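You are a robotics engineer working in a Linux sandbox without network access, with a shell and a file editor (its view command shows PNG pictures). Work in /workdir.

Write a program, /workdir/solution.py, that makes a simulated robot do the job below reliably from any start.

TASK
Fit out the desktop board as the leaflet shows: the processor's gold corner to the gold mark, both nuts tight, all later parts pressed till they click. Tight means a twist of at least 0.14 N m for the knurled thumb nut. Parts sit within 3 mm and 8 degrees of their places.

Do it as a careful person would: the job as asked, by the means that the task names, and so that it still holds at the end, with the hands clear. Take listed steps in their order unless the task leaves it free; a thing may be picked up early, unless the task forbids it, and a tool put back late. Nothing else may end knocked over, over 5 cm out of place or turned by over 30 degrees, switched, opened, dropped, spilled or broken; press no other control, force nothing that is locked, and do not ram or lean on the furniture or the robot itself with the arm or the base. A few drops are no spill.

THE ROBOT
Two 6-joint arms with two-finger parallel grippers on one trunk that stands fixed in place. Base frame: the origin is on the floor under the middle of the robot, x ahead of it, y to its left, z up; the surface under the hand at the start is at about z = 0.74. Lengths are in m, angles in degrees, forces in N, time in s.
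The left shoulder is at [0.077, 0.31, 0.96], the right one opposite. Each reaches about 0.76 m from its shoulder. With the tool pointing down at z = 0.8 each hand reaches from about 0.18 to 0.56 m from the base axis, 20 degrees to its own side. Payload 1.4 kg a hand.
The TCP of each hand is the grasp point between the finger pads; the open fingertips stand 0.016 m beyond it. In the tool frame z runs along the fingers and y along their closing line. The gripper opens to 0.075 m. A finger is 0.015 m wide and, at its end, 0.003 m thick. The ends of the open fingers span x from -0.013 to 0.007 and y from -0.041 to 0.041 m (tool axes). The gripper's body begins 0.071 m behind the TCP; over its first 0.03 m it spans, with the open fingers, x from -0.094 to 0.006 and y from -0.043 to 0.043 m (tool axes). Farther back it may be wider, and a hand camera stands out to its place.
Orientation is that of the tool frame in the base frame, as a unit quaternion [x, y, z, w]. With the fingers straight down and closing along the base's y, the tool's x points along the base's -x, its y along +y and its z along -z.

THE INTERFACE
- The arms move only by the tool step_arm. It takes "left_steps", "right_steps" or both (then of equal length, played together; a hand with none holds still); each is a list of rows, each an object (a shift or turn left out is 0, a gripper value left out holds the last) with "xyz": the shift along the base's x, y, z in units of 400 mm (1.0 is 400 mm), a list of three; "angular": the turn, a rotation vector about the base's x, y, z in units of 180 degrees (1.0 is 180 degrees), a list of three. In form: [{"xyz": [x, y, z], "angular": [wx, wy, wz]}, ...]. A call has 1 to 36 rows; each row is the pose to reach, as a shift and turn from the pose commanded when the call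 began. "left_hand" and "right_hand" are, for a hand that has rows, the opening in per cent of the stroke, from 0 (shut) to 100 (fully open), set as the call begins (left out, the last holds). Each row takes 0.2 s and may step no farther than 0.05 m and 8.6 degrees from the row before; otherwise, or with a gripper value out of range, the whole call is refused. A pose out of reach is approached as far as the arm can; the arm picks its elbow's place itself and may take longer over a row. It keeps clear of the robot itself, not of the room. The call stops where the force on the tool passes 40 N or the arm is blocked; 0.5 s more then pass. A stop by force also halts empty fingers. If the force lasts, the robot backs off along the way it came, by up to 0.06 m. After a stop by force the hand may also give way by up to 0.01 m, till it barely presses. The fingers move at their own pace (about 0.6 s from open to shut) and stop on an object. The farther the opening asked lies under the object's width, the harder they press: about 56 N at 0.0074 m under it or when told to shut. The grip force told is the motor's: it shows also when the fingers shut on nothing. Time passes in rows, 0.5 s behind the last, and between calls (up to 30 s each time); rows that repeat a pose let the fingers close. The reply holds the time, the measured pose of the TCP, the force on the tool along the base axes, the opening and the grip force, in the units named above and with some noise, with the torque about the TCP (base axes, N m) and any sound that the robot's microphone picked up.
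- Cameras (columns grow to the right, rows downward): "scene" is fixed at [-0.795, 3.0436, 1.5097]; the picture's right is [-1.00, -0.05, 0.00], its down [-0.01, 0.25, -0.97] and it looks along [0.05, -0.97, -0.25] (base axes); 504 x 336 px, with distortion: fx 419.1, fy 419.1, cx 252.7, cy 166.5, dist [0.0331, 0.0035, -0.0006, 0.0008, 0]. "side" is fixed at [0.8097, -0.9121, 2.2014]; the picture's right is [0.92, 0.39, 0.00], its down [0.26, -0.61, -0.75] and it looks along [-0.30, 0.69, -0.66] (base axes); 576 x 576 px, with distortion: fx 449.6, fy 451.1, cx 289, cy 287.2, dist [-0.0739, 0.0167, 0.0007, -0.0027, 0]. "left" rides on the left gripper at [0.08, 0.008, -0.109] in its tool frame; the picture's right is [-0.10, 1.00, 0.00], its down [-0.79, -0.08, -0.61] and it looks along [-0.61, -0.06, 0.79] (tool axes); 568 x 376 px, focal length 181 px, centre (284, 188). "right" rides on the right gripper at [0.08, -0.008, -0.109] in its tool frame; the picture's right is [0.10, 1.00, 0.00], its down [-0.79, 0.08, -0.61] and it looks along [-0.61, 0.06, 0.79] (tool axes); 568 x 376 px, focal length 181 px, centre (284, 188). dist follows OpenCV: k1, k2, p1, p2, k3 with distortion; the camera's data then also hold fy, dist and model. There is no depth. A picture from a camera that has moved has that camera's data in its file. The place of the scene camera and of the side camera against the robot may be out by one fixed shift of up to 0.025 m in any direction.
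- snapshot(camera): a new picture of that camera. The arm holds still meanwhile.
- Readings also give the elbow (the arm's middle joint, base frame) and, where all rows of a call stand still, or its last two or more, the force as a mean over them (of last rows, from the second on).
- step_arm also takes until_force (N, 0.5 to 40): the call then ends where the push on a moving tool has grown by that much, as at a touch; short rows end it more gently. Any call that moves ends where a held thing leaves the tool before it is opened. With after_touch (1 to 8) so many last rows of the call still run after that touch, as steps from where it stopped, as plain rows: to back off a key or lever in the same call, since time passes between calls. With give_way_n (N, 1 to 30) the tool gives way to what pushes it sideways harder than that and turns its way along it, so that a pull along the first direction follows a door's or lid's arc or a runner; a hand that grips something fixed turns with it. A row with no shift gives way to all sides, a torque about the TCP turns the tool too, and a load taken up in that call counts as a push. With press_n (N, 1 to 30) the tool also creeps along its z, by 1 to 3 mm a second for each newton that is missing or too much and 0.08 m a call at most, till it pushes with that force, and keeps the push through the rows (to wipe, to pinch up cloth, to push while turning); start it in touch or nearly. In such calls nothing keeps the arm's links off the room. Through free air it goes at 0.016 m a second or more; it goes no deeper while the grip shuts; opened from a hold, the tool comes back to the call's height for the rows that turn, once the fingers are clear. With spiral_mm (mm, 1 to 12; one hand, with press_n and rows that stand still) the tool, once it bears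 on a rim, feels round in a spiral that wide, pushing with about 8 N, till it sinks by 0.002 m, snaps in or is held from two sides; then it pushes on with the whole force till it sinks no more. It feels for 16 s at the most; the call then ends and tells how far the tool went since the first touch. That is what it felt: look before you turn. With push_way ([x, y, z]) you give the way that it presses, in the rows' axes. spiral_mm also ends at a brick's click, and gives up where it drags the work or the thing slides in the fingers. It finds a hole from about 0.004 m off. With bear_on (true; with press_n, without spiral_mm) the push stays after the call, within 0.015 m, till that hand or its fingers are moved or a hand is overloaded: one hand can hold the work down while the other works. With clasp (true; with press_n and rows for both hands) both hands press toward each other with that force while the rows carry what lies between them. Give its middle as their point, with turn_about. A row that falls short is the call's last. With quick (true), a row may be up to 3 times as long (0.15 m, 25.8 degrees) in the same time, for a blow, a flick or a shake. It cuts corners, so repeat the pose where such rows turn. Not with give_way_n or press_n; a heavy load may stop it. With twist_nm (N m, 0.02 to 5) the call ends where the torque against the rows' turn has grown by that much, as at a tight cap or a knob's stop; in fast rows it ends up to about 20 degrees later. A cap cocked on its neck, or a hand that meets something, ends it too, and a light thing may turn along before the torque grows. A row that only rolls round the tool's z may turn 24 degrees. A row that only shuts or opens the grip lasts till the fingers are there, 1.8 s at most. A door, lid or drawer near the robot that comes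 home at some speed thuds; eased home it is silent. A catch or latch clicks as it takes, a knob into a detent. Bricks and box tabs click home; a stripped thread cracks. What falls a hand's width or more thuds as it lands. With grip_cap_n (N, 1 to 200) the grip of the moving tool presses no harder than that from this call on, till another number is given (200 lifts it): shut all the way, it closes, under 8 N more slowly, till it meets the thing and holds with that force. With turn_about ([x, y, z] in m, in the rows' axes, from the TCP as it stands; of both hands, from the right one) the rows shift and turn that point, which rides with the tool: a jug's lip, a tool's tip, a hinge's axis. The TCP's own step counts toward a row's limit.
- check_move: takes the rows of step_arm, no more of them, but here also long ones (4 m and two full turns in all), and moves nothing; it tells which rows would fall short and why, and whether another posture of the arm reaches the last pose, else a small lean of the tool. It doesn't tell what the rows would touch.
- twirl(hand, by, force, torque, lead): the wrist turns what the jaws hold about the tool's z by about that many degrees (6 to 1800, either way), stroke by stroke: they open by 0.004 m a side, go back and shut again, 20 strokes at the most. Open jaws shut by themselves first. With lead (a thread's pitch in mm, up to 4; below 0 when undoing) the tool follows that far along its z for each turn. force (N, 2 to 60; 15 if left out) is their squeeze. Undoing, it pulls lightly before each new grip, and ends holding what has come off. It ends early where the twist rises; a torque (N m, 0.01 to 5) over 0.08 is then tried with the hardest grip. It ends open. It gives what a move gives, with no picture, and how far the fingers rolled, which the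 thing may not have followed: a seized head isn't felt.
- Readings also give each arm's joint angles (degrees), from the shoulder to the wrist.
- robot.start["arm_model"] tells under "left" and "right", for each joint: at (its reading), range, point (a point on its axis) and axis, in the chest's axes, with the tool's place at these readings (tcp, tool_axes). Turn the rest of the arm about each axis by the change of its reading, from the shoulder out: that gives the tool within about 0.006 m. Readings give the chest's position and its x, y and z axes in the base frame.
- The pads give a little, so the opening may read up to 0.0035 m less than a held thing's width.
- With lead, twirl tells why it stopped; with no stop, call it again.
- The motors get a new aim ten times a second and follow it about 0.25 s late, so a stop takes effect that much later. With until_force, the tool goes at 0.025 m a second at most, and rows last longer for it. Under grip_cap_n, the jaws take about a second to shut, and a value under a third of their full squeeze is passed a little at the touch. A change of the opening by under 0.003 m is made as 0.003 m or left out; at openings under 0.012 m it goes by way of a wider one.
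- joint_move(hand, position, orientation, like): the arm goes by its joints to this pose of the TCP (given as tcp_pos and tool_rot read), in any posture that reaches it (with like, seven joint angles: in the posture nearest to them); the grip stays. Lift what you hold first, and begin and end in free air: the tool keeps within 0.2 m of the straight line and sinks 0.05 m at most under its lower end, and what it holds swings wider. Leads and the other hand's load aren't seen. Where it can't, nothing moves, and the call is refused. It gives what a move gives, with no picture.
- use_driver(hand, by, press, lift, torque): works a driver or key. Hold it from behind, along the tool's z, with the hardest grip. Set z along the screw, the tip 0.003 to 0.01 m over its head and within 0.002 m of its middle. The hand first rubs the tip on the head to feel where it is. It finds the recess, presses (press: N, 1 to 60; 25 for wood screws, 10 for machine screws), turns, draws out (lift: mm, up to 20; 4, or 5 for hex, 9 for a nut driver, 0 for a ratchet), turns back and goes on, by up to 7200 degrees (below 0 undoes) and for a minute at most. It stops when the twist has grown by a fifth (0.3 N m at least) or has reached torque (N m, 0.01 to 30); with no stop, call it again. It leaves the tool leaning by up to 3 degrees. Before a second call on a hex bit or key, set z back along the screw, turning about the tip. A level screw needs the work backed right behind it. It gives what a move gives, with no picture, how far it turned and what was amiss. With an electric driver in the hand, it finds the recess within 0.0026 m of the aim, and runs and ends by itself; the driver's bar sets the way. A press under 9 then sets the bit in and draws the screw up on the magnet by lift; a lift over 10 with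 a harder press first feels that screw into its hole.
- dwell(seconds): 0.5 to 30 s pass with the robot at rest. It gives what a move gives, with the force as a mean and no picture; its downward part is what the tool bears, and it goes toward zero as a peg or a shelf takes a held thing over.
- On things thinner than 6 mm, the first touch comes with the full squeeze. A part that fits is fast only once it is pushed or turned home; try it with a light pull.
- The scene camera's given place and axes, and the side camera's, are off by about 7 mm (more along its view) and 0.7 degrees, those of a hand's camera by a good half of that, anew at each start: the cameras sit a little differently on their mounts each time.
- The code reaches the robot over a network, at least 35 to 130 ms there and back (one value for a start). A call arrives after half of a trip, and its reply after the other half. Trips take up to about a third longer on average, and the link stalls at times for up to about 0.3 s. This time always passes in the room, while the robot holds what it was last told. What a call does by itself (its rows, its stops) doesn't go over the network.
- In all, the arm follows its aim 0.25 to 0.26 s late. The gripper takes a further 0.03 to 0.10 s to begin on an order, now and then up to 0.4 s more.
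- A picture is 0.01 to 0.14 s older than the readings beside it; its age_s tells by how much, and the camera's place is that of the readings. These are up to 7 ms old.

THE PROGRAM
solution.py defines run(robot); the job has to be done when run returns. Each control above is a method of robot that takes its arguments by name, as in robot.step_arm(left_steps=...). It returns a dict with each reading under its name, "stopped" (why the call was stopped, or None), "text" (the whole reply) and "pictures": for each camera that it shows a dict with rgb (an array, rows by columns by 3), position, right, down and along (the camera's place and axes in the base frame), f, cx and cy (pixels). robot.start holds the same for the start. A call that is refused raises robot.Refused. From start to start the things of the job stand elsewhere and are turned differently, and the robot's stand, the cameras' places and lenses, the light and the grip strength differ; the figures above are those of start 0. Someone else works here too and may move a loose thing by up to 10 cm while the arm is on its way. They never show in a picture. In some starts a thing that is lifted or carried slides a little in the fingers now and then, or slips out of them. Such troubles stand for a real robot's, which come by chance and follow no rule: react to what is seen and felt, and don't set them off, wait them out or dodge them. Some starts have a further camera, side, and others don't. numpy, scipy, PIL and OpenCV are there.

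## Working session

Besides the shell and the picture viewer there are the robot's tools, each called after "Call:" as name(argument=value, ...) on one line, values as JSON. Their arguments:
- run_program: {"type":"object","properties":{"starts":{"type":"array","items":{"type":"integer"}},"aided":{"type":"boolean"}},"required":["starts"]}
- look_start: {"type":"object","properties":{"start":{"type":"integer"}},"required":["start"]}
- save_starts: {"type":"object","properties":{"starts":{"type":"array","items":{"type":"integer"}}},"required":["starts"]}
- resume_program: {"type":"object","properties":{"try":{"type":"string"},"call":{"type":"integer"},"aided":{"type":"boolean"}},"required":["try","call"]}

Start 0 reads:
t: 0.0
left_tcp_pos: [0.2643, 0.4536, 0.9926]
left_tool_rot: [-0.006, 1.0, 0.002, -0.009]
left_ft_force: [0.4, 0.1, 0.1]
left_ft_torque: [0.01, 0.01, -0.01]
left_grip_width: 0.0749
left_finger_force: 0.1
left_joint angles: [-31.4, 5.2, 0.0, 96.5, 79.1, 90.7, -30.7]
left_elbow: [0.0971, 0.323, 1.2228]
right_tcp_pos: [0.3126, -0.1174, 0.9727]
right_tool_rot: [-0.005, 1.0, 0.002, 0.004]
right_ft_force: [-0.7, -0.8, 0.6]
right_ft_torque: [-0.01, -0.03, 0.02]
right_grip_width: 0.0749
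right_finger_force: 0.0
right_joint angles: [31.7, 16.3, 0.0, 87.5, 75.7, 90.1, 31.1]
right_elbow: [0.1399, -0.251, 1.213]
chest position: [-0.0, -0.0001, 0.9598]
chest axes: [[1.0, 0.0004, 0.0], [-0.0004, 1.0, 0.0], [0.0, 0.0, 1.0]]
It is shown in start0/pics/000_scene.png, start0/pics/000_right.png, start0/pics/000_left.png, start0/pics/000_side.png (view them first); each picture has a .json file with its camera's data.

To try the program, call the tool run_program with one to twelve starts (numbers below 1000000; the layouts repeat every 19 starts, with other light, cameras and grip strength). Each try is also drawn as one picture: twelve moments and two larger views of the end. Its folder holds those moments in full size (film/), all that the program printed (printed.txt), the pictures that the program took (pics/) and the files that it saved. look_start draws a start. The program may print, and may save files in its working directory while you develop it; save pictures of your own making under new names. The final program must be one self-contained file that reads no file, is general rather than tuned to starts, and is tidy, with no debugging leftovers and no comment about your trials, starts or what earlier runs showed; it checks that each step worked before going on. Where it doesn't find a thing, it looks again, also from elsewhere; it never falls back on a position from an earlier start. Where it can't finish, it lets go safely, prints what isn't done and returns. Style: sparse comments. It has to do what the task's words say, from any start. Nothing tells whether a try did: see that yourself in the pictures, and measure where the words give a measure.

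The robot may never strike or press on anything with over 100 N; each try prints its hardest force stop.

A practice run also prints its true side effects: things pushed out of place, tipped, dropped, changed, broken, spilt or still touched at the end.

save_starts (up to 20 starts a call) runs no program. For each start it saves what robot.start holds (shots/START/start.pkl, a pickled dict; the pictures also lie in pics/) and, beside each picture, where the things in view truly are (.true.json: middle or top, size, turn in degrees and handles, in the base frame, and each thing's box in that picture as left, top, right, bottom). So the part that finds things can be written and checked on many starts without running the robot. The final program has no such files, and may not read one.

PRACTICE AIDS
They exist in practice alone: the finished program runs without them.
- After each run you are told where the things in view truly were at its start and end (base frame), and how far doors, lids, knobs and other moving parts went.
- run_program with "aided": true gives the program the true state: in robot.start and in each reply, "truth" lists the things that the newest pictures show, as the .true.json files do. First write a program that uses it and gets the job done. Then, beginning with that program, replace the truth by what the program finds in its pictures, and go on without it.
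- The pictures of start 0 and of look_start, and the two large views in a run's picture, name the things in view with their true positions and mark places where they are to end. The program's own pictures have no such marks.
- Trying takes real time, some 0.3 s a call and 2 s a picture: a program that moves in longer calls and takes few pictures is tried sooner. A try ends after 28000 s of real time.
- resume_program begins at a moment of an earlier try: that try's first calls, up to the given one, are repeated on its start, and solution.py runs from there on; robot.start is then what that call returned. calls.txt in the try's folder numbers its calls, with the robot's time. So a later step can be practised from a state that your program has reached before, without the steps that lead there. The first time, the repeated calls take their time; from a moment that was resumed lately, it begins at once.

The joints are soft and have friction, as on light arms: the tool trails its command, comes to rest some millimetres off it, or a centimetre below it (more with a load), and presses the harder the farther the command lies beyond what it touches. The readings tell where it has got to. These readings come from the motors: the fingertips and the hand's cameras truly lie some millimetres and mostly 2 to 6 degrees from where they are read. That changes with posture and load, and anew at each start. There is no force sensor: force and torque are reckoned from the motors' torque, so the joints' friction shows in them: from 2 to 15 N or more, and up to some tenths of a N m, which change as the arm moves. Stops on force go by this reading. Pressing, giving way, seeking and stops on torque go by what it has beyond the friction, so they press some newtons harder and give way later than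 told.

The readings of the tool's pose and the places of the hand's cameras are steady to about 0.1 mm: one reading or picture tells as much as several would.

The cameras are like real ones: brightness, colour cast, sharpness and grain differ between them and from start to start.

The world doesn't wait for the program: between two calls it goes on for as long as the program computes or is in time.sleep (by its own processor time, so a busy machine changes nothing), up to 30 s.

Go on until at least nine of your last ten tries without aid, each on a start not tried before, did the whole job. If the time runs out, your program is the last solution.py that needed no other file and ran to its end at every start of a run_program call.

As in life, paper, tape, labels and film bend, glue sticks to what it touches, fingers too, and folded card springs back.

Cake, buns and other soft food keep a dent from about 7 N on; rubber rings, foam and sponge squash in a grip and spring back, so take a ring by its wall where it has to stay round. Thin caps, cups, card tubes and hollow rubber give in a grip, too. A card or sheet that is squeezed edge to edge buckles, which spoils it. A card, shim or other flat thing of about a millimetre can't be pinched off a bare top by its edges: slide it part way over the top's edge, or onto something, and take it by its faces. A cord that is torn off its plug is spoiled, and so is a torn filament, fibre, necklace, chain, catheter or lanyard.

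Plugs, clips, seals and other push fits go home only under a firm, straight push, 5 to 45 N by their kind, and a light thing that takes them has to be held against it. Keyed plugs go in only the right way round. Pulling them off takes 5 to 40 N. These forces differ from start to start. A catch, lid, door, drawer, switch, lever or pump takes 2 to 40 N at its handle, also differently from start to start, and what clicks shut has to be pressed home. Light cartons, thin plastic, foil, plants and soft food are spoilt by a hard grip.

```bash
cd /workdir && ls -laR . | head -50 && cat start0/pics/*.json | head -150; nproc; free -g; python3 -V; pip list 2>/dev/null
```

```text
.:
total 16
drwxr-xr-x  4 agent agent 4096 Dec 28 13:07 .
drwxr-xr-x 22 root  root  4096 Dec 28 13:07 ..
drwxr-xr-x  2 agent agent 4096 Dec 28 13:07 pics
drwxr-xr-x  3 agent agent 4096 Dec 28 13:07 start0

./pics:
total 8
drwxr-xr-x 2 agent agent 4096 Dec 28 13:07 .
drwxr-xr-x 4 agent agent 4096 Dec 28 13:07 ..

./start0:
total 12
drwxr-xr-x 3 agent agent 4096 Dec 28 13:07 .
drwxr-xr-x 4 agent agent 4096 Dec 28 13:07 ..
drwxr-xr-x 2 agent agent 4096 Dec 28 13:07 pics

./start0/pics:
total 1520
drwxr-xr-x 2 agent agent   4096 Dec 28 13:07 .
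drwxr-xr-x 3 agent agent   4096 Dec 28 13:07 ..
-rw-r--r-- 1 agent agent    197 Jan  1  1970 000_left.json
-rw-r--r-- 1 agent agent 374512 Jan  1  1970 000_left.png
-rw-r--r-- 1 agent agent    198 Jan  1  1970 000_right.json
-rw-r--r-- 1 agent agent 336270 Jan  1  1970 000_right.png
-rw-r--r-- 1 agent agent    277 Jan  1  1970 000_scene.json
-rw-r--r-- 1 agent agent 265313 Jan  1  1970 000_scene.png
-rw-r--r-- 1 agent agent    277 Jan  1  1970 000_side.json
-rw-r--r-- 1 agent agent 548481 Jan  1  1970 000_side.png
{"position": [0.1866, 0.4605, 1.1038], "right": [0.0859, 0.9963, 0.0036], "down": [0.7991, -0.0711, 0.597], "along": [0.595, -0.0484, -0.8023], "f": 181.0, "cx": 284.0, "cy": 188.0, "age_s": 0.026}{"position": [0.2319, -0.126, 1.0811], "right": [-0.1065, 0.9943, 0.0052], "down": [0.7811, 0.0803, 0.6193], "along": [0.6153, 0.0701, -0.7852], "f": 181.0, "cx": 284.0, "cy": 188.0, "age_s": 0.055}{"position": [-0.795, 3.0436, 1.5097], "right": [-0.9986, -0.0536, 0.0], "down": [-0.0135, 0.2511, -0.9679], "along": [0.0519, -0.9665, -0.2515], "f": 419.1, "cx": 252.7, "cy": 166.5, "fy": 419.1, "dist": [0.0331, 0.0035, -0.0006, 0.0008, 0], "model": "radial", "age_s": 0.032}{"position": [0.8097, -0.9121, 2.2014], "right": [0.9194, 0.3932, 0.0], "down": [0.2599, -0.6076, -0.7505], "along": [-0.2951, 0.6901, -0.6608], "f": 449.6, "cx": 289.0, "cy": 287.2, "fy": 451.1, "dist": [-0.0739, 0.0167, 0.0007, -0.0027, 0], "model": "radial", "age_s": 0.033}2
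               total        used        free      shared  buff/cache   available
Mem:               3           0           3           0           0           3
Swap:              0           0           0
Python 3.13.15
```

View /workdir/start0/pics/000_scene.png

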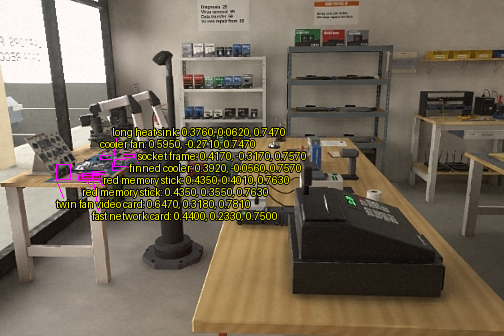

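View /workdir/start0/pics/000_right.png

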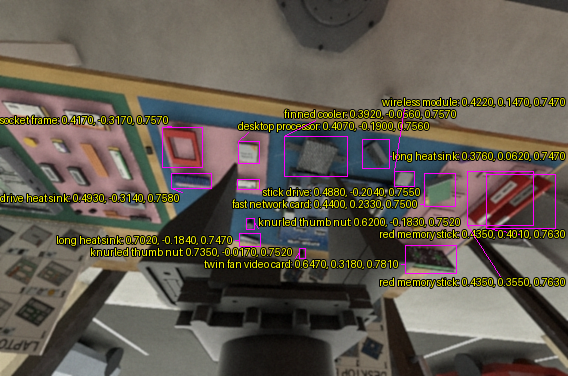

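View /workdir/start0/pics/000_left.png

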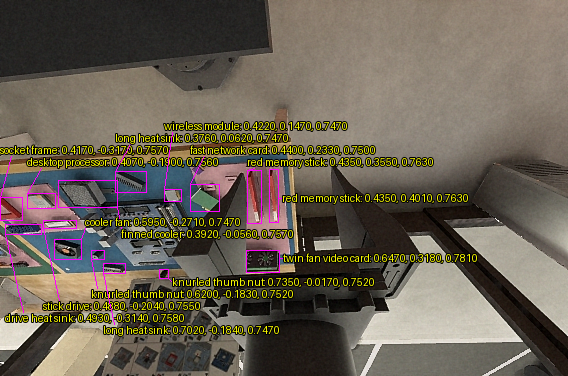

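View /workdir/start0/pics/000_side.png

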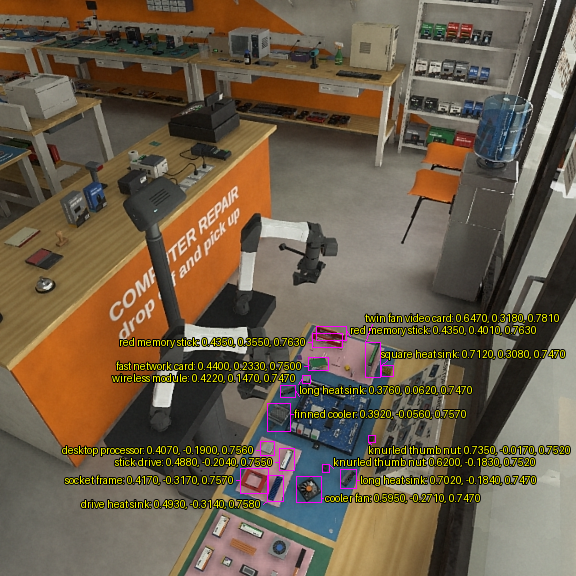

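Call:
save_starts(starts=[0,1,2,3,4,5,6,7,8,9,10,11,12,13,14,15,16,17,18])

```text
shots/0: start.pkl, pics/000_scene.true.json, pics/000_right.true.json, pics/000_left.true.json, pics/000_side.true.json
shots/1: start.pkl, pics/000_scene.true.json, pics/000_right.true.json, pics/000_left.true.json, pics/000_side.true.json
shots/2: start.pkl, pics/000_scene.true.json, pics/000_right.true.json, pics/000_left.true.json, pics/000_side.true.json
shots/3: start.pkl, pics/000_scene.true.json, pics/000_right.true.json, pics/000_left.true.json, pics/000_side.true.json
shots/4: start.pkl, pics/000_scene.true.json, pics/000_right.true.json, pics/000_left.true.json, pics/000_side.true.json
shots/5: start.pkl, pics/000_scene.true.json, pics/000_right.true.json, pics/000_left.true.json, pics/000_side.true.json
shots/6: start.pkl, pics/000_scene.true.json, pics/000_right.true.json, pics/000_left.true.json, pics/000_side.true.json
shots/7: start.pkl, pics/000_scene.true.json, pics/000_right.true.json, pics/000_left.true.json, pics/000_side.true.json
shots/8: start.pkl, pics/000_scene.true.json, pics/000_right.true.json, pics/000_left.true.json, pics/000_side.true.json
shots/9: start.pkl, pics/000_scene.true.json, pics/000_right.true.json, pics/000_left.true.json, pics/000_side.true.json
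shots/10: start.pkl, pics/000_scene.true.json, pics/000_right.true.json, pics/000_left.true.json, pics/000_side.true.json
shots/11: start.pkl, pics/000_scene.true.json, pics/000_right.true.json, pics/000_left.true.json, pics/000_side.true.json
shots/12: start.pkl, pics/000_scene.true.json, pics/000_right.true.json, pics/000_left.true.json, pics/000_side.true.json
shots/13: start.pkl, pics/000_scene.true.json, pics/000_right.true.json, pics/000_left.true.json, pics/000_side.true.json
shots/14: start.pkl, pics/000_scene.true.json, pics/000_right.true.json, pics/000_left.true.json, pics/000_side.true.json
shots/15: start.pkl, pics/000_scene.true.json, pics/000_right.true.json, pics/000_left.true.json, pics/000_side.true.json
shots/16: start.pkl, pics/000_scene.true.json, pics/000_right.true.json, pics/000_left.true.json, pics/000_side.true.json
shots/17: start.pkl, pics/000_scene.true.json, pics/000_right.true.json, pics/000_left.true.json, pics/000_side.true.json
shots/18: start.pkl, pics/000_scene.true.json, pics/000_right.true.json, pics/000_left.true.json, pics/000_side.true.json
```

Call:
look_start(start=1)

```text
t: 0.0
left_tcp_pos: [0.2888, 0.4166, 0.9978]
left_tool_rot: [-0.005, 1.0, 0.002, -0.01]
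left_ft_force: [-0.3, 1.0, 0.1]
left_ft_torque: [0.04, 0.0, -0.01]
left_grip_width: 0.0749
left_finger_force: 0.1
left_joint angles: [-22.9, 6.3, 0.0, 94.1, 80.5, 90.5, -22.3]
left_elbow: [0.1049, 0.3189, 1.2219]
right_tcp_pos: [0.3051, -0.2496, 1.0145]
right_tool_rot: [-0.001, 1.0, 0.006, 0.001]
right_ft_force: [0.5, -0.1, 0.4]
right_ft_torque: [0.03, -0.02, 0.02]
right_grip_width: 0.0749
right_finger_force: 0.1
right_joint angles: [9.5, 4.8, 0.0, 91.7, 83.2, 89.3, 9.4]
right_elbow: [0.1019, -0.2931, 1.223]
chest position: [-0.0, 0.0001, 0.9599]
chest axes: [[1.0, 0.0, 0.0], [0.0, 1.0, 0.0], [0.0, 0.0, 1.0]]
pictures: runs/002_start1/pics/000_scene.png, runs/002_start1/pics/000_right.png, runs/002_start1/pics/000_left.png, runs/002_start1/pics/000_side.png
```

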